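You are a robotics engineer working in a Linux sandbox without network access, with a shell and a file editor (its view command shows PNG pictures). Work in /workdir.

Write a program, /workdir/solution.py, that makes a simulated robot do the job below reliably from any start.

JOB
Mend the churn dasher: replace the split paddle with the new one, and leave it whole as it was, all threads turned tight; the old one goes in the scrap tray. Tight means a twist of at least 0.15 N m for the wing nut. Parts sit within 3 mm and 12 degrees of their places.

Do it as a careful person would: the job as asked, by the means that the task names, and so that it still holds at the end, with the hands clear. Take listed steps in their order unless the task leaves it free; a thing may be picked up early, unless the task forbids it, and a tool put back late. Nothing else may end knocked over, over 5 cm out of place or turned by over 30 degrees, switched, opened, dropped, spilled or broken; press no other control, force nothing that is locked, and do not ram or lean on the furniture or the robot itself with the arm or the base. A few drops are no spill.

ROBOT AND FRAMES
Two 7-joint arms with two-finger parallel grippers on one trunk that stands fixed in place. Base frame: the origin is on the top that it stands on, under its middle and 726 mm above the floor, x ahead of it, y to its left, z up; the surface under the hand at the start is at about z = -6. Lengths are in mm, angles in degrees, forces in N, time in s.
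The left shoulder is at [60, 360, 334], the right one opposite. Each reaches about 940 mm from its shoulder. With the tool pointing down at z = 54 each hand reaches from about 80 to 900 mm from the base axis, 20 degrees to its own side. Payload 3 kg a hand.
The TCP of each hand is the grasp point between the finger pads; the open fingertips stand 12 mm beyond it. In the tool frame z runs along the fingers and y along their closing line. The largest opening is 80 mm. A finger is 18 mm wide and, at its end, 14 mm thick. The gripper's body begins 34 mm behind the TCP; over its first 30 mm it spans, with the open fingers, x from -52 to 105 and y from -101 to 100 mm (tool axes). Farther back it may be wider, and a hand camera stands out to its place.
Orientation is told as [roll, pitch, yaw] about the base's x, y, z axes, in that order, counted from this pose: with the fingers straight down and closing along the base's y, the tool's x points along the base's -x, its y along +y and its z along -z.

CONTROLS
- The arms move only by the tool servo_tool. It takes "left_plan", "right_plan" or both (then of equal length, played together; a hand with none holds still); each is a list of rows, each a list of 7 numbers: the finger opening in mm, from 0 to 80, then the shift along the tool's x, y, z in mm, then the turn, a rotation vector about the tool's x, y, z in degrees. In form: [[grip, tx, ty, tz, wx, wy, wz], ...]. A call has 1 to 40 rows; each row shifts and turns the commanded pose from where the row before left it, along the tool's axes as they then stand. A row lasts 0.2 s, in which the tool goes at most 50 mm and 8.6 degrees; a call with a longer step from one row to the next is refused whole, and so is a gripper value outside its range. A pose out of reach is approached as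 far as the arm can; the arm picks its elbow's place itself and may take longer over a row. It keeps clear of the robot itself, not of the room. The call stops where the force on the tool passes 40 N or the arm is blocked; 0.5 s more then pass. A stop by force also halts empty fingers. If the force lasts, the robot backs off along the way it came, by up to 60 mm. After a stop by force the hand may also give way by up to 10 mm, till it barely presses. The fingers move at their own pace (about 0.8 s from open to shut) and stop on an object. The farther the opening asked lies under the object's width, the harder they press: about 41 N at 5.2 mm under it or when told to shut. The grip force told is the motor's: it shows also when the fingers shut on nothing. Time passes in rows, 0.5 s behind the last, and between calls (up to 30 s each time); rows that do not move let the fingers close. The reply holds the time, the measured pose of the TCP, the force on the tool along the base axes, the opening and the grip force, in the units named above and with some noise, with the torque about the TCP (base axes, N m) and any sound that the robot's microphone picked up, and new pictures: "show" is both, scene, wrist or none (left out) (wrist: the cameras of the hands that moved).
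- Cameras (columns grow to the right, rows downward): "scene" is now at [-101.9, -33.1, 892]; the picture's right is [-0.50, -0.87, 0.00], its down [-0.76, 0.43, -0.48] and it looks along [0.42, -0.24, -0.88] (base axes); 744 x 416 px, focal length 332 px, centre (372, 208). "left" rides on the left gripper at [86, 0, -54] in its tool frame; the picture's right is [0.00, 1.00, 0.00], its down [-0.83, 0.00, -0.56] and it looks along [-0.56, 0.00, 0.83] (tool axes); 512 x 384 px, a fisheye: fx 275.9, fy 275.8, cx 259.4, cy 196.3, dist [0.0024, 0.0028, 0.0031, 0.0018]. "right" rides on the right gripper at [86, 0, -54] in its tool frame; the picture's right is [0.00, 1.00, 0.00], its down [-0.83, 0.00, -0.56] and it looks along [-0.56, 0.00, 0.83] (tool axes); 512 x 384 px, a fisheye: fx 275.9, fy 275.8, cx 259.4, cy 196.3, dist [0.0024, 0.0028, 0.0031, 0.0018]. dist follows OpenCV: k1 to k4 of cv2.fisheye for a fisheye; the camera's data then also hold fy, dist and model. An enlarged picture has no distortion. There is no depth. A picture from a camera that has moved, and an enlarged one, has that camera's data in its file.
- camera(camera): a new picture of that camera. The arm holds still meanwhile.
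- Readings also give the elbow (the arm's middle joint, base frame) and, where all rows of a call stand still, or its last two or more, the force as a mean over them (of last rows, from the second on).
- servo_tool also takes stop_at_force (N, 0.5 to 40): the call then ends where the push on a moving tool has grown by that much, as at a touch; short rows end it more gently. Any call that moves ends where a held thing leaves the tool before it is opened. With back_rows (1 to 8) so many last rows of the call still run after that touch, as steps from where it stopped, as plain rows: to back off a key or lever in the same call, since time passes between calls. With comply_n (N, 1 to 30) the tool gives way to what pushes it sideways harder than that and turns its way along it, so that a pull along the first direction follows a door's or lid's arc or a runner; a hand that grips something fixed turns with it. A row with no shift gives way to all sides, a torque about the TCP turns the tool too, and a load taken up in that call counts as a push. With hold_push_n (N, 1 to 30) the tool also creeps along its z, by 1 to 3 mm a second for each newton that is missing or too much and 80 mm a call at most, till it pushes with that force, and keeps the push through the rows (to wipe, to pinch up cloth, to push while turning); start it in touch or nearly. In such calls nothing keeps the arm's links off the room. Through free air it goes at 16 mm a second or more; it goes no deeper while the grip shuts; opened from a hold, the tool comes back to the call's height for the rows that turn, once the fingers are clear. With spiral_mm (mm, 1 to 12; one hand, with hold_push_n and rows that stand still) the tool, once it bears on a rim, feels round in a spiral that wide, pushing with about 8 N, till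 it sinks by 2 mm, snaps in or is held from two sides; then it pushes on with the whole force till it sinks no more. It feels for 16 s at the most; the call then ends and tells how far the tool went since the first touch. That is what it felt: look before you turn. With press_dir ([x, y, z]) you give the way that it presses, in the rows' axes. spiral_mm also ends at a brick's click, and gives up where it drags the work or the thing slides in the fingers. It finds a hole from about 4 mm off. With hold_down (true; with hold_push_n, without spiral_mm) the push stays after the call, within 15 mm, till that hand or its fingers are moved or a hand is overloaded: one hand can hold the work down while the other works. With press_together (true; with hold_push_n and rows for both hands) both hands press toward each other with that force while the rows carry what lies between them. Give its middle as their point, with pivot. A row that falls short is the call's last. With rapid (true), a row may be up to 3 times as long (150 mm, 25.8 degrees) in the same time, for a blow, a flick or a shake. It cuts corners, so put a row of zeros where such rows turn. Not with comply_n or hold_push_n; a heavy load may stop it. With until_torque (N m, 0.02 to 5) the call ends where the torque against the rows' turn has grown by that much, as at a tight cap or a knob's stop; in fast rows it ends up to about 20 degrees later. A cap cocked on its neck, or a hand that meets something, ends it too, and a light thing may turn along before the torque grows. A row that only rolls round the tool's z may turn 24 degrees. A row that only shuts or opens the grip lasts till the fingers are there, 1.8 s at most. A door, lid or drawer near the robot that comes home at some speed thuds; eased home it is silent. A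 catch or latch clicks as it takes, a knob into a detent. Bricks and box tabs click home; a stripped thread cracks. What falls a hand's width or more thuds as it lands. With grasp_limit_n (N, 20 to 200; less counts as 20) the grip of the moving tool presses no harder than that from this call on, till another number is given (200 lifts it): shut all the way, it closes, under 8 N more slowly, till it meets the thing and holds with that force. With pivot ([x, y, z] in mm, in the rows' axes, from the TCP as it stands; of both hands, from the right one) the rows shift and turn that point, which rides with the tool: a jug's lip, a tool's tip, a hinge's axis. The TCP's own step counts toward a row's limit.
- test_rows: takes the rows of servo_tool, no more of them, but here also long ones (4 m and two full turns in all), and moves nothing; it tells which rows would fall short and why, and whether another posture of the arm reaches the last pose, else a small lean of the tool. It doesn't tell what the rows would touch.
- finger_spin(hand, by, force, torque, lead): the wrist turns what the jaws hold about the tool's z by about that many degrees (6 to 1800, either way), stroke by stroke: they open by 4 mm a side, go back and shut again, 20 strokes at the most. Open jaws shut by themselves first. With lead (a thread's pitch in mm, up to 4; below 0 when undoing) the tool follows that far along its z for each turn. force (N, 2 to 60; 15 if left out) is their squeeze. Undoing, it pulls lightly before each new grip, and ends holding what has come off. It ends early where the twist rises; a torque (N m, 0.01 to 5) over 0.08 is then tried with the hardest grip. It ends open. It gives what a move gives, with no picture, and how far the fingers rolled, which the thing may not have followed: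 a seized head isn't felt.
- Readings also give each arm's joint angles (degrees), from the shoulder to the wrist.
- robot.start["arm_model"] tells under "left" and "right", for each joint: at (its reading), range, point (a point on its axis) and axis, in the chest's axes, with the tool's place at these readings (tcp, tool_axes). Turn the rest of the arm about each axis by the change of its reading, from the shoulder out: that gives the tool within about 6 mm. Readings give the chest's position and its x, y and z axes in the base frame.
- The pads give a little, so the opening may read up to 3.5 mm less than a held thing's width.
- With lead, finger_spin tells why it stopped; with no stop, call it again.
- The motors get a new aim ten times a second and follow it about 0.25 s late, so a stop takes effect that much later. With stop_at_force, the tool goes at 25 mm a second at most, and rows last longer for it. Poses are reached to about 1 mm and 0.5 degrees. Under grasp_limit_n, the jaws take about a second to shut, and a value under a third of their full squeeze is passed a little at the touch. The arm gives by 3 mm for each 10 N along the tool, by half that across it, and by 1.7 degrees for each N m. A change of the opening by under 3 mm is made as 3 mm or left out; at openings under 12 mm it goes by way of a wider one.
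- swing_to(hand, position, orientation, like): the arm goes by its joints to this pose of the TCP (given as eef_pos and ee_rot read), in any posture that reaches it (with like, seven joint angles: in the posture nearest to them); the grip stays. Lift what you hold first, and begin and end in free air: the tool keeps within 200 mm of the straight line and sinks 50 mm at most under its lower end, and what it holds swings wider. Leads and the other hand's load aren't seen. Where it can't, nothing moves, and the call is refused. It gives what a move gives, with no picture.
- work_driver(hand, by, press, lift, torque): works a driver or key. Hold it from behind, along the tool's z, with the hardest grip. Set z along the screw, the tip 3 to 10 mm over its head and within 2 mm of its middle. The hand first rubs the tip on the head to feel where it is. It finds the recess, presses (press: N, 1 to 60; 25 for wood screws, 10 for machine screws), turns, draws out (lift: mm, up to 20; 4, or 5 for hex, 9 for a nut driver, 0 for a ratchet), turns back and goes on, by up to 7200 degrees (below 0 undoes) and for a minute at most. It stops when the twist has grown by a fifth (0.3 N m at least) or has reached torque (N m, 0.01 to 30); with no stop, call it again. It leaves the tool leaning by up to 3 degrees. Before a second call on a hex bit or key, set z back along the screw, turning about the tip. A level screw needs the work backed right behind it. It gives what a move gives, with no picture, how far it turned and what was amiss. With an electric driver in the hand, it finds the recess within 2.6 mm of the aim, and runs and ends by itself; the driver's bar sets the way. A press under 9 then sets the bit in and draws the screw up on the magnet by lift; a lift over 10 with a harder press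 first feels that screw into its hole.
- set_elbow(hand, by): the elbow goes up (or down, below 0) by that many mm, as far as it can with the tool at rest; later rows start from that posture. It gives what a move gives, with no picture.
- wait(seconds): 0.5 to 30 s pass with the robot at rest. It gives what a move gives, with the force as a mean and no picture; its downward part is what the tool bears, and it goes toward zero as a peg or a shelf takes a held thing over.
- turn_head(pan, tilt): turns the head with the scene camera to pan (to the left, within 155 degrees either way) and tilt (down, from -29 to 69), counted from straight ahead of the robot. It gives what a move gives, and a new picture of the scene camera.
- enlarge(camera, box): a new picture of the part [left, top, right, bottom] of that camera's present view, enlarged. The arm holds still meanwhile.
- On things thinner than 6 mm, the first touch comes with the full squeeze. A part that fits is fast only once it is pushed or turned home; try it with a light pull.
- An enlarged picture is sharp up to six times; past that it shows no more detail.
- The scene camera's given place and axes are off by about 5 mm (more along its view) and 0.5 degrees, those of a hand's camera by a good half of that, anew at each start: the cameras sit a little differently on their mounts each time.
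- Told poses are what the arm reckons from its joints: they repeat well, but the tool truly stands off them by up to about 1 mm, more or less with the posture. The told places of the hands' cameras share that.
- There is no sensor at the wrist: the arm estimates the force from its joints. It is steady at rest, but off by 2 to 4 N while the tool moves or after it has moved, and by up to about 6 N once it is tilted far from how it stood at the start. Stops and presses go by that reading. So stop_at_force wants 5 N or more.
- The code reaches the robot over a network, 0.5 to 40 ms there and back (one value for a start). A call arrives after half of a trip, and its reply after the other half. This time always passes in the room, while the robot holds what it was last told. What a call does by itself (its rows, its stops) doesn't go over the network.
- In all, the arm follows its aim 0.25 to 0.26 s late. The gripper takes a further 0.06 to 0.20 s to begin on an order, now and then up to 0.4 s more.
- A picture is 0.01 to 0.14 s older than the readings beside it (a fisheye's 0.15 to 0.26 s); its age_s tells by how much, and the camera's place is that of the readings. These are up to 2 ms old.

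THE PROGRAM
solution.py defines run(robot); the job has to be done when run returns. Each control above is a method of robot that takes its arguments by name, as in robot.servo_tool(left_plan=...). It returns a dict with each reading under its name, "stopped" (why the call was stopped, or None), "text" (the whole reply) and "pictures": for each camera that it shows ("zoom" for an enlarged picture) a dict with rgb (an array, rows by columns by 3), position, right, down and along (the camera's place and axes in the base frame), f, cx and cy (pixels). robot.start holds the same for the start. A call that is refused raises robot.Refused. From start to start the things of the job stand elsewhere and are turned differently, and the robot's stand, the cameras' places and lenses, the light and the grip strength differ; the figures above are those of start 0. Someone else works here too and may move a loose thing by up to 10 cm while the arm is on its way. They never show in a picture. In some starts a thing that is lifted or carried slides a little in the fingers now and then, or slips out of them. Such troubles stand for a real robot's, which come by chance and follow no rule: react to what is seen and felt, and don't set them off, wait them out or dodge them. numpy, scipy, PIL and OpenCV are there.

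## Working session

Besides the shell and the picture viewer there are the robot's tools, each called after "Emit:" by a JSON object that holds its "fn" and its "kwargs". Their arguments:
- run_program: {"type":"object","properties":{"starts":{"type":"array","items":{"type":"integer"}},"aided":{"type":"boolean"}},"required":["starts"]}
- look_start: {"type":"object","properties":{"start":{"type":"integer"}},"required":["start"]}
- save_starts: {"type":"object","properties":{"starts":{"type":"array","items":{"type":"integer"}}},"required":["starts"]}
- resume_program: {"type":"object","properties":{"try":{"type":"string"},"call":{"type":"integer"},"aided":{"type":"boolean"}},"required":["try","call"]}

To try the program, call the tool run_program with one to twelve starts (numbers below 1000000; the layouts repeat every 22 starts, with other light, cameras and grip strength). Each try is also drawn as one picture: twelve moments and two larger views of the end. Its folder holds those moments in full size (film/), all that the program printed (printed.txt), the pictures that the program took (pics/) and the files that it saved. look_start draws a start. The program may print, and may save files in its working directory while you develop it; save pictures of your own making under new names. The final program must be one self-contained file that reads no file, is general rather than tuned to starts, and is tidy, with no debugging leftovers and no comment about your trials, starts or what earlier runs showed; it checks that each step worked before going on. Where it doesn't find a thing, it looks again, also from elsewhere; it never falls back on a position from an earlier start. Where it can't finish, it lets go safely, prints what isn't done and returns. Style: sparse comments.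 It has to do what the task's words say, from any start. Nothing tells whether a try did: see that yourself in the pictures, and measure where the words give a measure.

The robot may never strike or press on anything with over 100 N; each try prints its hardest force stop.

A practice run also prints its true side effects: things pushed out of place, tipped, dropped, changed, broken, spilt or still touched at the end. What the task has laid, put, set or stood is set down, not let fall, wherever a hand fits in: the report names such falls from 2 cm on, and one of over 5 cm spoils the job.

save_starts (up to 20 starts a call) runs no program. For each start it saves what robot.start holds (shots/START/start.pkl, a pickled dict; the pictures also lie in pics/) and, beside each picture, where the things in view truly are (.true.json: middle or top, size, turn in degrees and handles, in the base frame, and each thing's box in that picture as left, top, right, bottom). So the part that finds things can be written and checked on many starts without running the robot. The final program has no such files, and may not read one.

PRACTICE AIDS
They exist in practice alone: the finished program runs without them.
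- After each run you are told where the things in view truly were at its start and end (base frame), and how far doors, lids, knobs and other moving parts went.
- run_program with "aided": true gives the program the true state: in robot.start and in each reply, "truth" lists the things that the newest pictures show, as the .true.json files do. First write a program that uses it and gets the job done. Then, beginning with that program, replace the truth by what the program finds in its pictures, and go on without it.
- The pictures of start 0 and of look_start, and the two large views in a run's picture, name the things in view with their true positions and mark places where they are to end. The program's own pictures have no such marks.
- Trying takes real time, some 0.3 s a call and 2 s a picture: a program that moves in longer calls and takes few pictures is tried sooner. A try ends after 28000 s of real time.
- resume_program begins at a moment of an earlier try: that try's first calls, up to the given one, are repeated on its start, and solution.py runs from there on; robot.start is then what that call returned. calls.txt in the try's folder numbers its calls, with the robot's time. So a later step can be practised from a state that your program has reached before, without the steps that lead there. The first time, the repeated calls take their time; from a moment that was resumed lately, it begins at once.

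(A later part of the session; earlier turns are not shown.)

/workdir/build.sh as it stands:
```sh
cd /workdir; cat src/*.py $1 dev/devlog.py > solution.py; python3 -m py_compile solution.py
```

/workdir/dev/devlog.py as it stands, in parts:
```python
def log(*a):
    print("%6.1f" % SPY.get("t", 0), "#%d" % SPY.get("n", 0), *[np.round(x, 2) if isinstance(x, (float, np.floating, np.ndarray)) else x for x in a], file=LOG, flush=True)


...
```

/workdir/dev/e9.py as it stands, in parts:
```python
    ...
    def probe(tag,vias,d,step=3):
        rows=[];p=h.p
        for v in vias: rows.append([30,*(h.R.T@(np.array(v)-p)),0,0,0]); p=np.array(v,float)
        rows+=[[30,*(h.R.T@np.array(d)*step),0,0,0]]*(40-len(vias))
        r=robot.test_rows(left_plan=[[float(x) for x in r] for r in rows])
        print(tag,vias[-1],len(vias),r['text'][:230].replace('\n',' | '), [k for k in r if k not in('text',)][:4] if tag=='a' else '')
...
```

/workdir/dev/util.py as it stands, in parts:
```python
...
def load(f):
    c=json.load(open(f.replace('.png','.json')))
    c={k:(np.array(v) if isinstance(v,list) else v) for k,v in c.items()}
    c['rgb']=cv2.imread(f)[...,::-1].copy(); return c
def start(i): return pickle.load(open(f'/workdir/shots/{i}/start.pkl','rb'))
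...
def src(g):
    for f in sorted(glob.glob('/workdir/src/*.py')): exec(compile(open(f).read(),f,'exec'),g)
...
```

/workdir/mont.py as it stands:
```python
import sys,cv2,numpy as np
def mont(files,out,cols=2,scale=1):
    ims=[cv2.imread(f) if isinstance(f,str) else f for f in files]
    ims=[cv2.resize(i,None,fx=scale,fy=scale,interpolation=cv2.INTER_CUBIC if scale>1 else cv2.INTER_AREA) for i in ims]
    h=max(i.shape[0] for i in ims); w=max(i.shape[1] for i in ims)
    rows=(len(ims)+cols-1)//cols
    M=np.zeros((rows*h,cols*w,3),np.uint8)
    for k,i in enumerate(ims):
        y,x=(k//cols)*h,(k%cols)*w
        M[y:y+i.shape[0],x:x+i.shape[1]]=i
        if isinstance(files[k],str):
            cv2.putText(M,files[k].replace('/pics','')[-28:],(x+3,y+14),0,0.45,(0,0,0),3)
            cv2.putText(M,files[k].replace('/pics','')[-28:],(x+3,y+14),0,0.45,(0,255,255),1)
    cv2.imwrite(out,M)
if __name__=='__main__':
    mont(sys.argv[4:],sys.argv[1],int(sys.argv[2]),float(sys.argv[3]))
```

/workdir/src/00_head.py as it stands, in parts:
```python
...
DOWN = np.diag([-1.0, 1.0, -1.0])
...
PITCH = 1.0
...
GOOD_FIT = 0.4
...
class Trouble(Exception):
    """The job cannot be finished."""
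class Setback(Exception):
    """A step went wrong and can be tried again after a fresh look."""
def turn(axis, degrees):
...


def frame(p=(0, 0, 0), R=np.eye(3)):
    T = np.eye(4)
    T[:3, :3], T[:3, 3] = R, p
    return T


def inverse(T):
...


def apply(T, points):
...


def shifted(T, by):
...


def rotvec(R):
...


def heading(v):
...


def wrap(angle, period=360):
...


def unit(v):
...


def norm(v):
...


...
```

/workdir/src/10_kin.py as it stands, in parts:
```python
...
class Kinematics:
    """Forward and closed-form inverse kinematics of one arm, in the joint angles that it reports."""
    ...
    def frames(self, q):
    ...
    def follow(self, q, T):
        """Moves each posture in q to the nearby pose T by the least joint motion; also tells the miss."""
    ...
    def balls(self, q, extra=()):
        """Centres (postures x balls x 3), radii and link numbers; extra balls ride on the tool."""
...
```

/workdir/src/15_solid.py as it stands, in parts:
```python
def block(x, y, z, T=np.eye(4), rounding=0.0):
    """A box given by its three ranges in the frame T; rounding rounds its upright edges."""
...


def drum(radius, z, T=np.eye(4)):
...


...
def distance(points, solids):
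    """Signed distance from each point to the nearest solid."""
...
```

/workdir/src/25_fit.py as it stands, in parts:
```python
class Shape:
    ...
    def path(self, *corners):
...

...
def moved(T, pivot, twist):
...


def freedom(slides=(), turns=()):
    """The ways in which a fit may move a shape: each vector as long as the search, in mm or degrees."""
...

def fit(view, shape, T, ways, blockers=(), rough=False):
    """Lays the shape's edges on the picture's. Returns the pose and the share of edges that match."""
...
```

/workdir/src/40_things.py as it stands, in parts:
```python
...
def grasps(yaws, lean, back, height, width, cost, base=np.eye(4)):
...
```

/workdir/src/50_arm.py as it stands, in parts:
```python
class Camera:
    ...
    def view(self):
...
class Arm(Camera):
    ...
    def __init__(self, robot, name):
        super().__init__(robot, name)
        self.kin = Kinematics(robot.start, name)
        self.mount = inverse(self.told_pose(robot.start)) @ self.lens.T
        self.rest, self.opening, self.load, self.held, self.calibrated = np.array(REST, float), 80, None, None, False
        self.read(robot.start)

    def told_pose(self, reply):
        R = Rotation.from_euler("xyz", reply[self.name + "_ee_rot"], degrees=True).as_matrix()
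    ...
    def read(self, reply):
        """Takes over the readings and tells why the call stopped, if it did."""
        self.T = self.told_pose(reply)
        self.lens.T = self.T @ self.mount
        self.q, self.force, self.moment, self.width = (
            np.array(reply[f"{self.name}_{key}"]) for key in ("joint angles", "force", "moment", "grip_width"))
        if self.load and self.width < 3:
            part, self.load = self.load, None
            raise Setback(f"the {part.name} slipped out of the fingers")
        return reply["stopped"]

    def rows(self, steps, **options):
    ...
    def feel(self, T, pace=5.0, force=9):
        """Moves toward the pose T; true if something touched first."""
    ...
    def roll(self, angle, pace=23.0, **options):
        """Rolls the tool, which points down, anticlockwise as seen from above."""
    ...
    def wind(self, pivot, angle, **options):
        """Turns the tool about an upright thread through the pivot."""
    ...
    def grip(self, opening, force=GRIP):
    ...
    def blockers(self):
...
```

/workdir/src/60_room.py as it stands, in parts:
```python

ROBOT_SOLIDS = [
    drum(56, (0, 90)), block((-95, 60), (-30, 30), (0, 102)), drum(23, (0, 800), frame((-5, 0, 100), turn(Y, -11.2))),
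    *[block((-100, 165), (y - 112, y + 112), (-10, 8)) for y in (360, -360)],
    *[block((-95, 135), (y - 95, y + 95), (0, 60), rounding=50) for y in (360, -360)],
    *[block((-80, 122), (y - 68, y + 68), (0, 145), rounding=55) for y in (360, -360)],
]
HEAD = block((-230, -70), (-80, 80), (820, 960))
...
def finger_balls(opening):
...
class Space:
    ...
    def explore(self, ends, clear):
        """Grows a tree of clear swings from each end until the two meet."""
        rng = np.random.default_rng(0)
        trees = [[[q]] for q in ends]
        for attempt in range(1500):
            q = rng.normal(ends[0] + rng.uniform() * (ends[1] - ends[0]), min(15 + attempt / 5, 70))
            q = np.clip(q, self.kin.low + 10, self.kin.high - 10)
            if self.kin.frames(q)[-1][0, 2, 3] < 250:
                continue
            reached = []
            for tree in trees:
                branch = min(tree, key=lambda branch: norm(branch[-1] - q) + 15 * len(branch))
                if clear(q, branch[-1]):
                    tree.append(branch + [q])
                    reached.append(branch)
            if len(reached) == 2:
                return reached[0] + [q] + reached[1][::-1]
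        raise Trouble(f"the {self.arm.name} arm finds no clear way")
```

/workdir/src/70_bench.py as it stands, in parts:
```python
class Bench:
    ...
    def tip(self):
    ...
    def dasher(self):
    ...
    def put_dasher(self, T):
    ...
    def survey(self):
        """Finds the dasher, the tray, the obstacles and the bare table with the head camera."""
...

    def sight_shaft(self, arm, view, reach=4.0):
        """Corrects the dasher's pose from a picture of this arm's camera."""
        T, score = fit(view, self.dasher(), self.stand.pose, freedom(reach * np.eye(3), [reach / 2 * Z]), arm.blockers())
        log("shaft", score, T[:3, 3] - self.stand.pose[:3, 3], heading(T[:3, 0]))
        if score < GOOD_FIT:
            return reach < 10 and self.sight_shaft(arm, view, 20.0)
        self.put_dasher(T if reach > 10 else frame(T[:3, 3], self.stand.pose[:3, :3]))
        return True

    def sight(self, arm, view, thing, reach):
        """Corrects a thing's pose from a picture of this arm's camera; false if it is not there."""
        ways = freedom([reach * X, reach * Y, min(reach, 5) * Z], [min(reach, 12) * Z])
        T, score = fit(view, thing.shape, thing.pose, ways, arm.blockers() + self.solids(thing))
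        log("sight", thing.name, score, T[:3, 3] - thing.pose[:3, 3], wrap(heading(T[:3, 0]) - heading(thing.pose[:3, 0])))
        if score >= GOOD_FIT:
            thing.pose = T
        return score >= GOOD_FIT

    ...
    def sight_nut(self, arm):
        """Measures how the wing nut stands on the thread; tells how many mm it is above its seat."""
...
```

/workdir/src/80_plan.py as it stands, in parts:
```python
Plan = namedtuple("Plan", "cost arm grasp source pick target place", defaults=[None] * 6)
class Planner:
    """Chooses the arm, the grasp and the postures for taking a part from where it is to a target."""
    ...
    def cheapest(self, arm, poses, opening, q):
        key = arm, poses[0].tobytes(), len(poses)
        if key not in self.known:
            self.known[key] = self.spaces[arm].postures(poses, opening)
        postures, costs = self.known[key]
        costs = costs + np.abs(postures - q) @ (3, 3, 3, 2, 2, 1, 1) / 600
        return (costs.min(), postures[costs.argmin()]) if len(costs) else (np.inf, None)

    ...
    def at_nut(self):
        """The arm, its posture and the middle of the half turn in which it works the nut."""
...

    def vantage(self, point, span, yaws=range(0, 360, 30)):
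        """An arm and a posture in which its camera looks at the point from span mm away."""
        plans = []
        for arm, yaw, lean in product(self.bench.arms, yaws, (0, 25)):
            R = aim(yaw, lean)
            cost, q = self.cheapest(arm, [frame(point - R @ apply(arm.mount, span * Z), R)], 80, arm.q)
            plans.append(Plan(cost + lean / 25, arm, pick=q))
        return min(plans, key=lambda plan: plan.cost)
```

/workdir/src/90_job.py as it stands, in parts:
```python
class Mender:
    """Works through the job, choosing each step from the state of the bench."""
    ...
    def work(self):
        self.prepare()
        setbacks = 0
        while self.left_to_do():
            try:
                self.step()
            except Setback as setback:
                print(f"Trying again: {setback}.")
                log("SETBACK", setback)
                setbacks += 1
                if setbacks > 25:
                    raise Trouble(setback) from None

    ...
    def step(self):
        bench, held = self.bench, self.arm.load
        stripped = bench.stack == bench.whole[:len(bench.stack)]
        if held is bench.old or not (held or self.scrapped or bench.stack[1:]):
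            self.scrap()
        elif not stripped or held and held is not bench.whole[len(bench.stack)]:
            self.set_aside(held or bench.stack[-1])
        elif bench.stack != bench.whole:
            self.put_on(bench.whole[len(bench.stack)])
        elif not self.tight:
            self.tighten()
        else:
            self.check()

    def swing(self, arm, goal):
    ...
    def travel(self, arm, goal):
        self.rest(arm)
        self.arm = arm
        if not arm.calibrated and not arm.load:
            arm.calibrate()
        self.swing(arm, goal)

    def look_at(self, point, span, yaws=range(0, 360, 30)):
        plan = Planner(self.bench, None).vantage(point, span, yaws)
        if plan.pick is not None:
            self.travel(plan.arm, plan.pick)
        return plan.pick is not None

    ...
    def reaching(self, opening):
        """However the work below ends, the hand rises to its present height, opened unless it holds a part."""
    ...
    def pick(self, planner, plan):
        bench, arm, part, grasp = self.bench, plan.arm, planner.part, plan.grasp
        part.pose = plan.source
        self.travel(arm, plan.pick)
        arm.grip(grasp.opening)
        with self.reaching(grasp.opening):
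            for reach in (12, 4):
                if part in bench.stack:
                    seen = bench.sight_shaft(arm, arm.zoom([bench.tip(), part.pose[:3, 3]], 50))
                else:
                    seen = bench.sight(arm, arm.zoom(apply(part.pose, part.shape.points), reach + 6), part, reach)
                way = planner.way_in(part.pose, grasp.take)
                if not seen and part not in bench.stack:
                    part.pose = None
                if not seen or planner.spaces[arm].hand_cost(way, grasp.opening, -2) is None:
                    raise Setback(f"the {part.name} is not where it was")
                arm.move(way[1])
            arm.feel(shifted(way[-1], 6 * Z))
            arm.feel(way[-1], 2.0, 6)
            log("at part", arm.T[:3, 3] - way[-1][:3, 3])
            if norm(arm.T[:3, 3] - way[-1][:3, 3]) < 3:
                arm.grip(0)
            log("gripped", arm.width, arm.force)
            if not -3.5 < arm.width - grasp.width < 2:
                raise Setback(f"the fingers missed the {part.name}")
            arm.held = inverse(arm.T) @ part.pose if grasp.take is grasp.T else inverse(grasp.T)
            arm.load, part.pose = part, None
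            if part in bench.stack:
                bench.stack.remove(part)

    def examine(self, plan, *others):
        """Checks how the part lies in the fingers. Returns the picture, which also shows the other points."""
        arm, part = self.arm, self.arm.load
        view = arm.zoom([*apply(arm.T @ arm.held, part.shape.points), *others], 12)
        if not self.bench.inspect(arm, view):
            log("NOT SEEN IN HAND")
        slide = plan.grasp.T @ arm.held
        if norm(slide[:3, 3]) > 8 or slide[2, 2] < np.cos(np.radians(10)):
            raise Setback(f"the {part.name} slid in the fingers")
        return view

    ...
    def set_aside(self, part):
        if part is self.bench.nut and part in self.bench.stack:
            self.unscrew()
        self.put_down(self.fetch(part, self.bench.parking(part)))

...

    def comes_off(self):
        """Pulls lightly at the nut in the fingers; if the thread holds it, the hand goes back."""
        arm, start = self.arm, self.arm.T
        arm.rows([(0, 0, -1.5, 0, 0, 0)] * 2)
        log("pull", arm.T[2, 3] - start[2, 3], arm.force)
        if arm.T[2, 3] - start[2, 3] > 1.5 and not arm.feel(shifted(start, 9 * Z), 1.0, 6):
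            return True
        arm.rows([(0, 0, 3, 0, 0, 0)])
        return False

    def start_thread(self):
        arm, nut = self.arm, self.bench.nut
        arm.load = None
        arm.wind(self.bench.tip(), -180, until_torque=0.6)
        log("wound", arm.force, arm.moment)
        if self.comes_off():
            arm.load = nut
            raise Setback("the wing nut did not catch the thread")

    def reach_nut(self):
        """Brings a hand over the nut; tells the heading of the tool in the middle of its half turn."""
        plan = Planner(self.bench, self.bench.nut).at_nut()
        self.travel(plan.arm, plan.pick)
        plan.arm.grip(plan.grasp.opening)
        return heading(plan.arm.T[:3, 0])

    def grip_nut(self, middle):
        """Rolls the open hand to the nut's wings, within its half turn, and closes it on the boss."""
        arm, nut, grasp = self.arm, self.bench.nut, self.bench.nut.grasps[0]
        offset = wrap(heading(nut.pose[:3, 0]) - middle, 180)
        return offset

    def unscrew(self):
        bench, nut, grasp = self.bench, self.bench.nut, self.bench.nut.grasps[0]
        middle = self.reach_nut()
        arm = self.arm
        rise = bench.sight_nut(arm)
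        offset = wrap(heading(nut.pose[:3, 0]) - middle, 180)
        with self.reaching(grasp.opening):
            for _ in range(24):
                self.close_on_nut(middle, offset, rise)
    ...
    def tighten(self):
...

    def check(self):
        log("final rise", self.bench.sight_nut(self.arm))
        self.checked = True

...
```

Emit:
{"fn": "run_program", "kwargs": {"starts": [0], "aided": true}}

```text
start 0: the program ran to its end; ended at 53 s after 110 calls; force stops 0; side effects: dash leaflet is still touched; picture: runs/025_start0/film.png
truly, at the start (base frame, mm): paddle middle [309.0, -261.0, 12.0], turned -102.0 degrees; spacer middle [147.0, -93.0, 116.0], turned -40.0 degrees; paddle middle [147.0, -93.0, 141.0], turned 50.0 degrees; brass collar middle [147.0, -93.0, 163.0], turned -40.0 degrees; wing nut middle [147.0, -93.0, 177.0], turned -40.0 degrees; split paddle middle [147.0, -93.0, 92.0], turned -40.0 degrees; dash scrap top [531.0, -424.0, -2.0], turned -14.0 degrees; leaflet middle [522.0, -99.0, 126.0], turned -34.0 degrees; scrap tray middle [531.0, -424.0, 11.0], turned -14.0 degrees
truly, at the end (base frame, mm): paddle middle [309.0, -261.0, 12.0], turned -102.0 degrees; paddle middle [147.0, -93.0, 141.0], turned 50.0 degrees; brass collar middle [147.0, -93.0, 163.0], turned -40.0 degrees; wing nut middle [147.0, -93.0, 177.0], turned -40.0 degrees; split paddle middle [147.0, -93.0, 92.0], turned -40.0 degrees; dash scrap top [531.0, -424.0, -2.0], turned -14.0 degrees; leaflet middle [521.0, -99.0, 126.0], turned -34.0 degrees
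```

```bash
cd /workdir/dev; cat > t17.py <<'EOF'
from util import *
import re
src(globals())
data,rq=pickle.load(open(sorted(glob.glob('../runs/*/probe.pkl'))[-1],'rb'))
K=Kinematics(start(0),'left')
out=[]
for q,T,d,t in data:
    m=re.search(r'\(row (\d+): ([^;]*); short by ([\d.]+)',t)
    if not m or 'body' not in m[2]: continue
    n=int(m[1]); s=(n*norm(d)/40-float(m[3]))/norm(d)
    for k in np.linspace(0,s,20): q=K.follow(q,shifted(T,k*d))[0][0]
    c,r,l=K.balls(q,finger_balls(50)); c=c[0]
    g=distance(c,ROBOT_SOLIDS[:3])-r; i=g.argmin()
    out.append(q)
    print((T[:3,3]+s*d).round(),'mast gap',int(g[i]),'link',l[i],c[i].round(),r[i])
pickle.dump(out,open('../v/bodyq.pkl','wb'))
EOF
python3 t17.py
```

```text
[ 29. -16. 113.] mast gap -4 link 6 [ 50.  12. 102.] 4.5
[  5. -26. 228.] mast gap -4 link 6 [-13.  -2. 336.] 20.0
[ 18. -28. 157.] mast gap -5 link 6 [  1.  -4. 264.] 20.0
[ 17.   3. 225.] mast gap -1 link 6 [ -8. -15. 224.] 4.5
[ -1. -45. 201.] mast gap -8 link 6 [-19. -21. 308.] 20.0
[ -6.  -9. 269.] mast gap -4 link 6 [-23.  15. 376.] 20.0
[ 10.   7. 325.] mast gap -5 link 6 [-22. -19. 401.] 29.0
[  4. -11. 246.] mast gap -9 link 6 [-28. -37. 322.] 29.0
[-39. -42. 545.] mast gap -13 link 6 [-98.  29. 607.] 20.0
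[ 50.  31. 278.] mast gap -1 link 6 [-14. -22. 329.] 21.0
[ 24. -16. 160.] mast gap -4 link 6 [ 24. -16. 295.] 50.0
[ 30. -53. 333.] mast gap -4 link 6 [-29.  18. 395.] 20.0
[  58. -118.  227.] mast gap 19 link 6 [ -1. -48. 290.] 20.0
[ 45. -41. 193.] mast gap -6 link 6 [-14.  30. 256.] 20.0
[  49. -143.  278.] mast gap 40 link 6 [-10. -72. 340.] 20.0
[ 33.   2. 194.] mast gap -5 link 6 [  1. -25. 270.] 29.0
[ 13.  12. 328.] mast gap -7 link 6 [-46. -37. 403.] 26.0
[ 77. -77. 168.] mast gap 4 link 6 [ 17.  -6. 231.] 20.0
[ 52. -34. 143.] mast gap -2 link 6 [ -8.  37. 206.] 20.0
[ -13. -162.  452.] mast gap 48 link 6 [-72. -91. 515.] 20.0
[ 55. -47. 190.] mast gap -3 link 6 [ -4.  24. 253.] 20.0
[ 26. -44. 285.] mast gap -9 link 6 [-34.  27. 348.] 20.0
[ 39.  26. 300.] mast gap -3 link 6 [-25. -27. 351.] 21.0
[  56. -104.  244.] mast gap 10 link 6 [ -4. -34. 307.] 20.0
[ 45. -40. 169.] mast gap -8 link 6 [-15.  31. 232.] 20.0
[  18. -148.  353.] mast gap 38 link 6 [-42. -77. 416.] 20.0
[  7.  31. 321.] mast gap -3 link 6 [-18.  10. 384.] 23.0
[ 65. -11. 103.] mast gap -11 link 6 [49. 14. 95.] 4.5
[ 44.  19. 164.] mast gap 1 link 6 [ 19.  -3. 227.] 23.0
[ 45. -17. 154.] mast gap -1 link 6 [ 19.  15. 230.] 29.0
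[ 48. -22. 154.] mast gap -1 link 6 [ -1.  38. 230.] 26.0
[ 31.  13. 231.] mast gap 2 link 6 [  5.  -9. 294.] 23.0
[ -2.  47. 310.] mast gap -6 link 6 [-28.  25. 373.] 23.0
[ 54. -52. 251.] mast gap 2 link 6 [  0.  13. 302.] 21.0
[ 63. -13.  93.] mast gap -21 link 6 [41.  7. 85.] 4.5
[ 45. -14. 131.] mast gap -4 link 6 [ 18.  18. 207.] 29.0
[ 20. -30. 342.] mast gap 0 link 6 [-30.  30. 418.] 26.0
[60. 12. 94.] mast gap -7 link 6 [37. 32. 87.] 4.5
[  40. -131.  298.] mast gap 33 link 6 [-14. -66. 349.] 21.0
[ 65. -26. 233.] mast gap -7 link 6 [-11.  11. 306.] 20.0
[ 15.  -5. 370.] mast gap -8 link 6 [-61.  32. 443.] 20.0
[  6.  27. 248.] mast gap 0 link 6 [ -8.  -6. 250.] 4.5
[ 61.  -6. 174.] mast gap -7 link 6 [-15.  31. 247.] 20.0
[  9.  50. 226.] mast gap 2 link 6 [ -5.  16. 228.] 4.5
[ 57. -30. 267.] mast gap -8 link 6 [-19.   7. 340.] 20.0
[38.  1. 98.] mast gap -10 link 6 [39. 29. 84.] 4.5
[ 94. -29. 127.] mast gap 0 link 6 [ 18.   8. 200.] 20.0
[  0.  35. 275.] mast gap -1 link 6 [-13.   2. 277.] 4.5
[ 87. -12.  96.] mast gap -4 link 6 [ 11.  25. 169.] 20.0
[ 52. -40. 290.] mast gap -10 link 6 [-24.  -3. 363.] 20.0
[100. -56.  57.] mast gap -3 link 6 [ 24. -20. 129.] 20.0
[ 45.  20. 100.] mast gap -7 link 6 [ 41. -11.  99.] 4.5
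[ 114. -196.   99.] mast gap 79 link 4 [ 80.  22. 503.] 60.0
[ 62.  -8. 202.] mast gap -4 link 6 [-14.  29. 275.] 20.0
```

```bash
cd /workdir/dev; cat > t18.py <<'EOF'
from util import *
src(globals())
K=Kinematics(start(0),'left')
Q=pickle.load(open('../v/bodyq.pkl','rb'))+[np.array([65.1, 49.3, 6.0, 76.8, 17.7, 94.4, 25.5])]
rows=[]
for q in Q:
    c,r,l=K.balls(q,finger_balls(50)); c=c[0]
    g=(distance(c,ROBOT_SOLIDS[:3])-r).min()
    F=[f[0,:3,3] for f in K.frames(q)]
    k=(l>=1)&(l<=4); d=norm(c[k,:2])-r[k]
    rows.append((int(g),q.round()[:4],F[3].round(),F[4].round(),int(d.min()),c[k][d.argmin()].round(),l[k][d.argmin()]))
for r in sorted(rows,key=lambda r:r[4])[:22]: print(*r)
print([r for r in rows if r[0]>60])
EOF
python3 t18.py
```

```text
-13 [ 70. -28.  25. 112.] [ -0. 424. 649.] [-35.  46. 752.] -9 [ 10.  44. 752.] 4
79 [ 91.  22.  -5. 130.] [ 66. 164. 595.] [ 95. -88. 295.] 22 [ 80.  22. 503.] 4
-4 [ 71. -25.  21. 143.] [ 11. 411. 653.] [ 24.  36. 539.] 23 [ 69.  39. 539.] 4
-9 [ 73. -23.  22. 148.] [ 15. 402. 655.] [ 20.  44. 492.] 25 [ 65.  47. 492.] 4
0 [ 70. -30.  23. 145.] [ -2. 438. 645.] [ 13.  58. 549.] 29 [ 58.  62. 549.] 4
48 [ 72.  -7.  24. 109.] [ 39. 317. 657.] [ -4. -73. 659.] 32 [ 40. -78. 659.] 4
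38 [ 72.  -8.  22. 124.] [ 41. 320. 658.] [ 21. -59. 560.] 34 [ 66. -61. 560.] 4
-3 [ 86.  16.   4. 149.] [ 65. 194. 615.] [ 57.  15. 266.] 34 [ 70.  56. 254.] 4
-9 [ 75. -25.  24. 156.] [ 10. 416. 652.] [  2.  78. 453.] 36 [ 46.  79. 453.] 4
33 [ 69.  -8.  23. 132.] [ 42. 319. 658.] [ 40. -43. 505.] 39 [ 85. -42. 505.] 4
-6 [ 72. -12.  21. 155.] [ 34. 342. 659.] [ 40.  47. 400.] 43 [ 85.  50. 400.] 4
10 [ 71.  -8.  20. 141.] [ 45. 318. 658.] [ 52. -16. 451.] 43 [ 97. -14. 451.] 4
2 [ 69. -18.  22. 150.] [ 22. 373. 658.] [ 45.  36. 458.] 43 [ 90.  41. 458.] 4
-4 [ 73. -11.  24. 160.] [ 33. 335. 659.] [ 23.  72. 367.] 44 [ 68.  73. 367.] 4
-8 [ 72.  -8.  21. 156.] [ 41. 322. 658.] [ 42.  49. 376.] 45 [ 87.  50. 376.] 4
-3 [ 71. -11.  20. 154.] [ 39. 334. 659.] [ 49.  42. 397.] 49 [ 94.  45. 397.] 4
19 [ 71.  -3.  19. 139.] [ 53. 296. 654.] [ 56. -30. 434.] 50 [101. -29. 434.] 4
40 [ 71.  -4.  20. 132.] [ 51. 300. 655.] [ 49. -54. 485.] 53 [ 94. -54. 485.] 4
-2 [ 71.  -5.  21. 157.] [ 49. 302. 655.] [ 49.  55. 350.] 54 [ 94.  56. 350.] 4
-5 [ 74. -37.  22. 152.] [ -5. 476. 632.] [  4.  96. 532.] 55 [ 48.  99. 532.] 4
-1 [ 70.  -9.  23. 159.] [ 39. 323. 658.] [ 44.  66. 361.] 56 [ 89.  69. 361.] 4
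-1 [ 70.  -9.  24. 160.] [ 37. 327. 658.] [ 40.  70. 361.] 57 [ 85.  73. 361.] 4
[(79, array([ 91.,  22.,  -5., 130.]), array([ 66., 164., 595.]), array([ 95., -88., 295.]), 22, array([ 80.,  22., 503.]), np.int64(4)), (130, array([65., 49.,  6., 77.]), array([176.,  90., 478.]), array([ 293., -250.,  320.]), 83, array([120.,  69., 483.]), np.int64(3))]
```

```bash
cd /workdir; cat > dev/e15.py <<'EOF'
def run(robot):
    import pickle,re
    m=Mender(robot); b=m.bench
    for arm in b.arms:
        arm.swing((arm.q + arm.rest) / 2); arm.swing(arm.rest)
    b.survey(); b.table=-6
    L,R=b.arms
    m.swing(R,np.array([-60,-15,0,50,0,110,0.])); R.rest=R.q
    for q in ([65,30,6,77,18,94,25],[65,30,6,50,18,94,25],[55,25,6,60,18,94,25],[75,20,6,60,18,94,25],[85,10,6,60,18,94,25],[65,30,-20,60,18,94,25],[65,30,30,60,18,94,25]):
        m.travel(L,np.array(q,float))
        F=L.kin.frames(L.q); step=inverse(L.T)@moved(L.T,L.kin.shoulder,np.r_[0,0,0,F[1][0,:3,2]])
        row=[float(v) for v in (L.opening,*step[:3,3],*rotvec(step[:3,:3]))]
        t=robot.test_rows(left_plan=[row]*40)['text']
        mm=re.search(r'\(row (\d+)',t); qq=L.q; T=L.T
        for k in range(int(mm[1]) if mm else 40): T=T@step; qq=L.kin.follow(qq,T)[0][0]
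        F=L.kin.frames(qq); c,r,l=L.kin.balls(qq); g=distance(c[0],ROBOT_SOLIDS[:3])-r
        log(qq.round(),F[3][0,:3,3].round(),F[4][0,:3,3].round(),T[:3,3].round(),int(g.min()),t[26:300])
EOF
sh build.sh dev/e15.py
```

```text
(no output)
```

Emit:
{"fn": "run_program", "kwargs": {"starts": [0], "aided": true}}

```text
start 0: the program crashed; ended at 55 s after 35 calls; force stops 0; side effects: none; picture: runs/026_start0/film.png
truly, at the start (base frame, mm): paddle middle [309.0, -261.0, 12.0], turned -102.0 degrees; spacer middle [147.0, -93.0, 116.0], turned -40.0 degrees; paddle middle [147.0, -93.0, 141.0], turned 50.0 degrees; brass collar middle [147.0, -93.0, 163.0], turned -40.0 degrees; wing nut middle [147.0, -93.0, 177.0], turned -40.0 degrees; split paddle middle [147.0, -93.0, 92.0], turned -40.0 degrees; dash scrap top [531.0, -424.0, -2.0], turned -14.0 degrees; leaflet middle [522.0, -99.0, 126.0], turned -34.0 degrees; scrap tray middle [531.0, -424.0, 11.0], turned -14.0 degrees
truly, at the end (base frame, mm): paddle middle [309.0, -261.0, 12.0], turned -102.0 degrees; paddle middle [147.0, -93.0, 141.0], turned 50.0 degrees; brass collar middle [147.0, -93.0, 163.0], turned -40.0 degrees; wing nut middle [147.0, -93.0, 177.0], turned -40.0 degrees; split paddle middle [147.0, -93.0, 92.0], turned -40.0 degrees; dash scrap top [531.0, -424.0, -2.0], turned -14.0 degrees; leaflet middle [522.0, -99.0, 126.0], turned -34.0 degrees
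Traceback (most recent call last):
  File "solution.py", line 1584, in run
    _run(Spy(robot))
    ~~~~^^^^^^^^^^^^
  File "solution.py", line 1539, in run
    m.travel(L,np.array(q,float))
    ~~~~~~~~^^^^^^^^^^^^^^^^^^^^^
  File "solution.py", line 1263, in travel
    self.swing(arm, goal)
    ~~~~~~~~~~^^^^^^^^^^^
  File "solution.py", line 1248, in swing
    for via in self.bench.space(arm, resting=False).route(goal, extra):
               ~~~~~~~~~~~~~~~~~~~~~~~~~~~~~~~~~~~~~~~~~~^^^^^^^^^^^^^
  File "solution.py", line 855, in route
    path = self.explore(ends, clear)
  File "solution.py", line 880, in explore
    raise Trouble(f"the {self.arm.name} arm finds no clear way")
<run_path>.Trouble: the left arm finds no clear way
```

```bash
cd /workdir; d=$(ls -d runs/* | tail -1); grep -v "swing \|truth" $d/log.txt | cut -c1-420
```

```text
  16.5 #7 survey 0.27 0.9 0.89 0.41 0.72 0.82
  19.5 #9 dasher [149.55 -90.72   0.  ] 0.73
  23.9 #11 spot new paddle scene [ 312.45 -259.69   -3.98] [0. 0. 1.] 0.86
  32.8 #16 calibrate left 0.9 [-1.37  0.19  0.62]
  32.8 #17 REFUSED swing_to it found no way there; nothing moved
  39.2 #19 [42. 24. 33. 86.  7. 90. 31.] [173. 199. 595.] [ 286. -176.  565.] [ 223. -223.  354.] 205 : row 1, 2, 3, 4, 5, 6, 7, 8, 9, 10, 11, 12, 13, 14, 15, 16, 17, 18, 19, 20, 21, 22, 23, 24, 25, 26, 27, 28, 29, 30, 31, 32, 33, 34, 35, 36, 37, 38, 39, 40 (row 1: the arm would meet the other arm; short by 9.0 mm and 1.0 degrees; another posture of the arm reaches the last
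  40.9 #21 [65. 70.  7. 49. 18. 95. 25.] [191.  62. 363.] [ 326. -288.  246.] [ 230. -287.   43.] 116 
  42.0 #23 [56. 65.  4. 60. 19. 94. 25.] [234.  90. 392.] [ 419. -223.  242.] [ 319. -219.   40.] 170 
  42.0 #24 REFUSED swing_to it found no way there; nothing moved
  44.0 #26 REFUSED swing_to it found no way there; nothing moved
  44.7 #28 [61. 38.  8. 68. 18. 95. 22.] [175. 126. 531.] [ 321. -238.  506.] [ 248. -281.  297.] 153 : row 23, 24, 25, 26, 27, 28, 29, 30, 31, 32, 33, 34, 35, 36, 37, 38, 39, 40 (row 23: the arm would meet the other arm; short by 9.0 mm and 1.0 degrees; another posture of the arm reaches the last pose)
  46.7 #30 REFUSED swing_to it found no way there; nothing moved
  51.2 #32 [66. 11. 29. 61. 13. 92. 27.] [ 76. 226. 632.] [  69. -108.  838.] [  -4. -247.  676.] 138 : row 1, 2, 3, 4, 5, 6, 7, 8, 9, 10, 11, 12, 13, 14, 15, 16, 17, 18, 19, 20, 21, 22, 23, 24, 25, 26, 27, 28, 29, 30, 31, 32, 33, 34, 35, 36, 37, 38, 39, 40 (row 1: the arm would meet the other arm; short by 11.0 mm and 1.0 degrees; no clear posture reaches the last pose fro
  54.6 #35 [ 62.  69. -14.  60.  14.  94.  26.] [232.  85. 372.] [ 460. -185.  200.] [ 419. -128.  -14.] 162 
  54.6 #35 cpu 17.17
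```

```bash
cd /workdir; cat > dev/e16.py <<'EOF'
def run(robot):
    import re
    R=Rotation.from_euler("xyz", robot.start["left_ee_rot"], degrees=True).as_matrix()@DOWN
    def probe():
        for k in range(6):
            for s in (1,-1):
                v=np.zeros(6); v[k]=s*(3 if k<3 else 1)
                row=[50.]+[float(x) for x in np.r_[R.T@v[:3],R.T@v[3:]]]
                t=robot.test_rows(left_plan=[row]*12)['text']
                log(k,s,t[:150])
    probe()
    for by in (30,-60):
        r=robot.set_elbow(hand='left',by=by); log(r['left_joint angles'],r['left_elbow'])
        log(robot.test_rows(left_plan=[[50.]+[float(x) for x in np.r_[R.T@(0,0,-4),0,0,0]]]*20)['text'][:200])
EOF
sh build.sh dev/e16.py; tail -3 runs/023_start0/calls.txt
```

```text
16 33.8 s swing_to
17 33.8 s test_rows
18 37.2 s servo_tool
```

Emit:
{"fn": "resume_program", "kwargs": {"try": "023_start0", "call": 18, "aided": true}}

```text
start 0: the program ran to its end; ended at 40 s after 16 calls; force stops 0; side effects: none; picture: runs/027_start0/film.png
truly, at the start (base frame, mm): paddle middle [309.0, -261.0, 12.0], turned -102.0 degrees; spacer middle [147.0, -93.0, 116.0], turned -40.0 degrees; paddle middle [147.0, -93.0, 141.0], turned 50.0 degrees; brass collar middle [147.0, -93.0, 163.0], turned -40.0 degrees; wing nut middle [147.0, -93.0, 177.0], turned -40.0 degrees; split paddle middle [147.0, -93.0, 92.0], turned -40.0 degrees; dash scrap top [531.0, -424.0, -2.0], turned -14.0 degrees; leaflet middle [522.0, -99.0, 126.0], turned -34.0 degrees; scrap tray middle [531.0, -424.0, 11.0], turned -14.0 degrees
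truly, at the end (base frame, mm): paddle middle [309.0, -261.0, 12.0], turned -102.0 degrees; paddle middle [147.0, -93.0, 141.0], turned 50.0 degrees; brass collar middle [147.0, -93.0, 163.0], turned -40.0 degrees; wing nut middle [147.0, -93.0, 177.0], turned -40.0 degrees; split paddle middle [147.0, -93.0, 92.0], turned -40.0 degrees; dash scrap top [531.0, -424.0, -2.0], turned -14.0 degrees; leaflet middle [522.0, -99.0, 126.0], turned -34.0 degrees; scrap tray middle [531.0, -424.0, 11.0], turned -14.0 degrees
```

```bash
cd /workdir; d=$(ls -d runs/* | tail -1); grep -v "swing \|truth" $d/log.txt | cut -c1-420
```

```text
   0.0 #1 0 1 every row is in reach
   0.0 #2 0 -1 left hand would fall short: row 2, 3, 4, 5, 6, 7, 8, 9, 10, 11, 12 (row 2: the arm would meet the robot's body; short by 3.0 mm and 0.0 degrees; no cl
   0.0 #3 1 1 every row is in reach
   0.0 #4 1 -1 every row is in reach
   0.0 #5 2 1 every row is in reach
   0.0 #6 2 -1 left hand would fall short: row 2, 3, 4, 5, 6, 7, 8, 9, 10, 11, 12 (row 2: the arm would meet the robot's body; short by 3.0 mm and 0.0 degrees; no cl
   0.0 #7 3 1 every row is in reach
   0.0 #8 3 -1 every row is in reach
   0.0 #9 4 1 every row is in reach
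   0.0 #10 4 -1 every row is in reach
   0.0 #11 5 1 every row is in reach
   0.0 #12 5 -1 every row is in reach
  38.2 #13 [65.1, 49.3, 6.0, 76.8, 17.7, 94.4, 25.5] [175.0, 91.0, 478.0]
  38.2 #14 left hand would fall short: row 2, 3, 4, 5, 6, 7, 8, 9, 10, 11, 12, 13, 14, 15, 16, 17, 18, 19, 20 (row 2: the arm would meet the robot's body; short by 4.0 mm and 0.0 degrees; no clear posture reache
  40.0 #15 [33.3, 65.5, 54.8, 76.8, -18.6, 94.6, 47.5] [280.1, 134.9, 422.1]
  40.0 #16 left hand would fall short: row 1, 2, 3, 4, 5, 6, 7, 8, 9, 10, 11, 12, 13, 14, 15, 16, 17, 18, 19, 20 (row 1: the arm would meet the robot's body; short by 3.0 mm and 0.0 degrees; no clear posture rea
  40.0 #16 cpu 0.39
```

```bash
cd /workdir; python3 - <<'EOF'
def sub(p,*pairs):
    s=open(p).read()
    for a,b in pairs:
        assert s.count(a)==1,(p,a,s.count(a))
        s=s.replace(a,b)
    open(p,'w').write(s)
import inspect
open('dev/ed.py','w').write('''def sub(p,*pairs):
    p='/workdir/src/'+p+'.py'; s=open(p).read()
    for a,b in pairs:
        assert s.count(a)==1,(p,a,s.count(a))
        s=s.replace(a,b)
    open(p,'w').write(s)
def between(p,a,b,new):
    p='/workdir/src/'+p+'.py'; s=open(p).read(); i=s.index(a); j=s.index(b,i) if b else len(s)
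    open(p,'w').write(s[:i]+new+s[j:])
''')
import sys; sys.path.insert(0,'dev')
from ed import *
between('60_room','ROBOT_SOLIDS = [','HEAD =','''ROBOT_SOLIDS = [
    drum(53, (-10, 50)), drum(36, (0, 92)), block((-95, 74), (-26, 26), (90, 108)),
    drum(22, (100, 125), frame(-65 * X)), drum(25, (0, 800), frame((-2, 0, 100), turn(Y, -11.2))),
    *[block((-100, 167), (y - 114, y + 114), (-10, 147)) for y in (360, -360)],
]
''')
sub('60_room',('raise Trouble(f"the {self.arm.name} arm finds no clear way")','raise Setback(f"the {self.arm.name} arm finds no clear way")'),
 ('rng = np.random.default_rng(0)','rng = np.random.default_rng(len(self.arm.shunned))'))
sub('50_arm',('''        self.read(robot.start)
''','''        self.read(robot.start)
        self.goal, self.shunned = self.q, []
'''),('''        return reply["stopped"]
''','''        if "out of reach" in reply["text"]:
            raise Setback(f"the {self.name} arm fell short")
        return reply["stopped"]
'''))
sub('80_plan',('''        return (costs.min()''','''        costs = costs + sum(2.0 * (np.abs(postures - bad).max(1) < 25) for bad in arm.shunned)
        return (costs.min()'''))
between('70_bench','    def sight_shaft','    def sight(','''    def sight_shaft(self, arm, view, reach=4.0):
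        """Corrects the dasher's pose from a picture of this arm's camera. Only a slanted view tells its height."""
        slides = [X, Y, Z] if unit(view.eye - self.tip())[2] < 0.9 else [X, Y]
        T, score = fit(view, self.dasher(), self.stand.pose, reach * freedom(slides, [Z / 2]), arm.blockers())
        log("shaft", score, T[:3, 3], heading(T[:3, 0]), len(slides))
        if score < GOOD_FIT:
            return reach < 10 and self.sight_shaft(arm, view, 20.0)
        self.put_dasher(T if reach > 10 else frame(T[:3, 3], self.stand.pose[:3, :3]))
        return True

''')
sub('80_plan',("product(self.bench.arms, yaws, (0, 25))","product(self.bench.arms, yaws, leans)"),("yaws=range(0, 360, 30)):","yaws, leans):"),("Plan(cost + lean / 25, arm, pick=q)","Plan(cost, arm, pick=q)"))
sub('90_job',("""    def look_at(self, point, span, yaws=range(0, 360, 30)):
        plan = Planner(self.bench, None).vantage(point, span, yaws)""","""    def look_at(self, point, span, yaws, leans=(-15, 0)):
        plan = Planner(self.bench, None).vantage(point, span, yaws, leans)"""),
("""                setbacks += 1
""","""                self.arm.shunned.append(self.arm.goal)
                setbacks += 1
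"""),("        self.arm = arm\n","        self.arm, arm.goal = arm, goal\n"))
between('90_job','    def comes_off','    def check','''    def comes_off(self):
        """Pulls lightly at the nut in the fingers; if the thread holds it, the pull is taken back."""
        arm, start = self.arm, self.arm.T
        arm.rows([(0, 0, -1.75, 0, 0, 0)] * 2)
        log("pull", arm.T[2, 3] - start[2, 3], arm.force)
        if arm.T[2, 3] - start[2, 3] > 0.8 and not arm.feel(shifted(start, 9 * Z), 1.0, 6):
            return True
        arm.rows([(0, 0, 3, 0, 0, 0)])
        return False

    def start_thread(self):
        arm, nut = self.arm, self.bench.nut
        arm.load = None
        arm.wind(self.bench.tip(), -180, until_torque=0.6)
        log("wound", arm.force, arm.moment)
        if self.comes_off():
            arm.load = nut
            raise Setback("the wing nut did not catch the thread")

    def work_nut(self, way, stroke):
        """Turns the nut by half turns, up the thread (way 1) or down (-1), until a stroke reports success."""
        bench, nut = self.bench, self.bench.nut
        _, arm, grasp, source, posture, *_ = Planner(bench, nut).at_nut()
        self.travel(arm, posture)
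        rise = bench.sight_nut(arm)
        angle = wrap(heading(nut.pose[:3, 0]) - heading(source[:3, 0]), 180)
        with self.reaching(grasp.opening):
            for _ in range(24):
                T = frame(apply(bench.stand.pose @ nut.seat, rise * Z), turn(Z, angle) @ source[:3, :3]) @ grasp.T
                arm.grip(grasp.opening)
                arm.roll(angle - wrap(heading(arm.T[:3, 0]) - heading(source[:3, 0])))
                for _ in range(3):
                    if norm(arm.T[:3, 3] - T[:3, 3]) > 1:
                        arm.feel(T)
                log("at nut", rise, arm.T[:3, 3] - T[:3, 3])
                self.close(T, grasp, nut)
                if stroke(90 * way - angle, rise):
                    return
                rise, angle = np.clip(rise + PITCH * (90 * way - angle) / 360, 0, 7), -90 * way
            raise Setback("the wing nut turns without end")

    def undo(self, angle, _):
        arm, nut = self.arm, self.bench.nut
        arm.roll(angle, until_torque=2.5)
        if self.comes_off():
            arm.load, arm.held, nut.pose = nut, inverse(nut.grasps[0].T), None
            self.bench.stack.remove(nut)
        return arm.load is nut

    def do_up(self, angle, rise):
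        arm = self.arm
        m0 = arm.moment[2]
        stopped = arm.roll(angle, 23.0 if rise > 1.5 else 4.6, until_torque=0.4)
        log("do up", rise, m0, arm.moment, heading(arm.T[:3, 0]), stopped)
        if stopped:
            for _ in range(3):
                self.bench.sight_nut(arm)
                log(arm.moment, arm.width)
                stopped = arm.roll(-12, 2.0, until_torque=0.3)
                log("again", arm.moment, heading(arm.T[:3, 0]), stopped)
            self.tight = True
        return self.tight

''')
sub('90_job',("            self.unscrew()\n","            self.work_nut(1, self.undo)\n"),("            self.tighten()\n","            self.work_nut(-1, self.do_up)\n"),
("""            if norm(arm.T[:3, 3] - way[-1][:3, 3]) < 3:
                arm.grip(0)
            log("gripped", arm.width, arm.force)
            if not -3.5 < arm.width - grasp.width < 2:
                raise Setback(f"the fingers missed the {part.name}")
""","""            self.close(way[-1], grasp, part)
"""),("    def examine(","""    def close(self, T, grasp, part):
        arm = self.arm
        if norm(arm.T[:3, 3] - T[:3, 3]) < 3:
            arm.grip(0)
        if not -3.5 < arm.width - grasp.width < 2:
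            log("gripped", arm.width, arm.force)
            raise Setback(f"the fingers missed the {part.name}")

    def examine("""))
EOF
sh build.sh
```

```text
(no output)
```

Emit:
{"fn": "run_program", "kwargs": {"starts": [0], "aided": true}}

```text
start 0: the program ran to its end; ended at 747 s after 472 calls; force stops 0; side effects: none; picture: runs/028_start0/film.png
truly, at the start (base frame, mm): paddle middle [309.0, -261.0, 12.0], turned -102.0 degrees; spacer middle [147.0, -93.0, 116.0], turned -40.0 degrees; paddle middle [147.0, -93.0, 141.0], turned 50.0 degrees; brass collar middle [147.0, -93.0, 163.0], turned -40.0 degrees; wing nut middle [147.0, -93.0, 177.0], turned -40.0 degrees; split paddle middle [147.0, -93.0, 92.0], turned -40.0 degrees; dash scrap top [531.0, -424.0, -2.0], turned -14.0 degrees; leaflet middle [522.0, -99.0, 126.0], turned -34.0 degrees; scrap tray middle [531.0, -424.0, 11.0], turned -14.0 degrees
truly, at the end (base frame, mm): paddle middle [147.0, -93.0, 92.0], turned -42.0 degrees; spacer middle [147.0, -93.0, 117.0], turned -45.0 degrees; paddle middle [147.0, -93.0, 141.0], turned 44.0 degrees; brass collar middle [147.0, -94.0, 163.0], turned -76.0 degrees; wing nut middle [147.0, -93.0, 177.0], turned 123.0 degrees; split paddle middle [532.0, -423.0, 16.0], turned 166.0 degrees; dash scrap top [531.0, -424.0, -2.0], turned -14.0 degrees
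Trying again: the scrap tray is not where it was.
Trying again: the brass collar is not where it was.
The dasher is mended and the split paddle is in the scrap tray.
```

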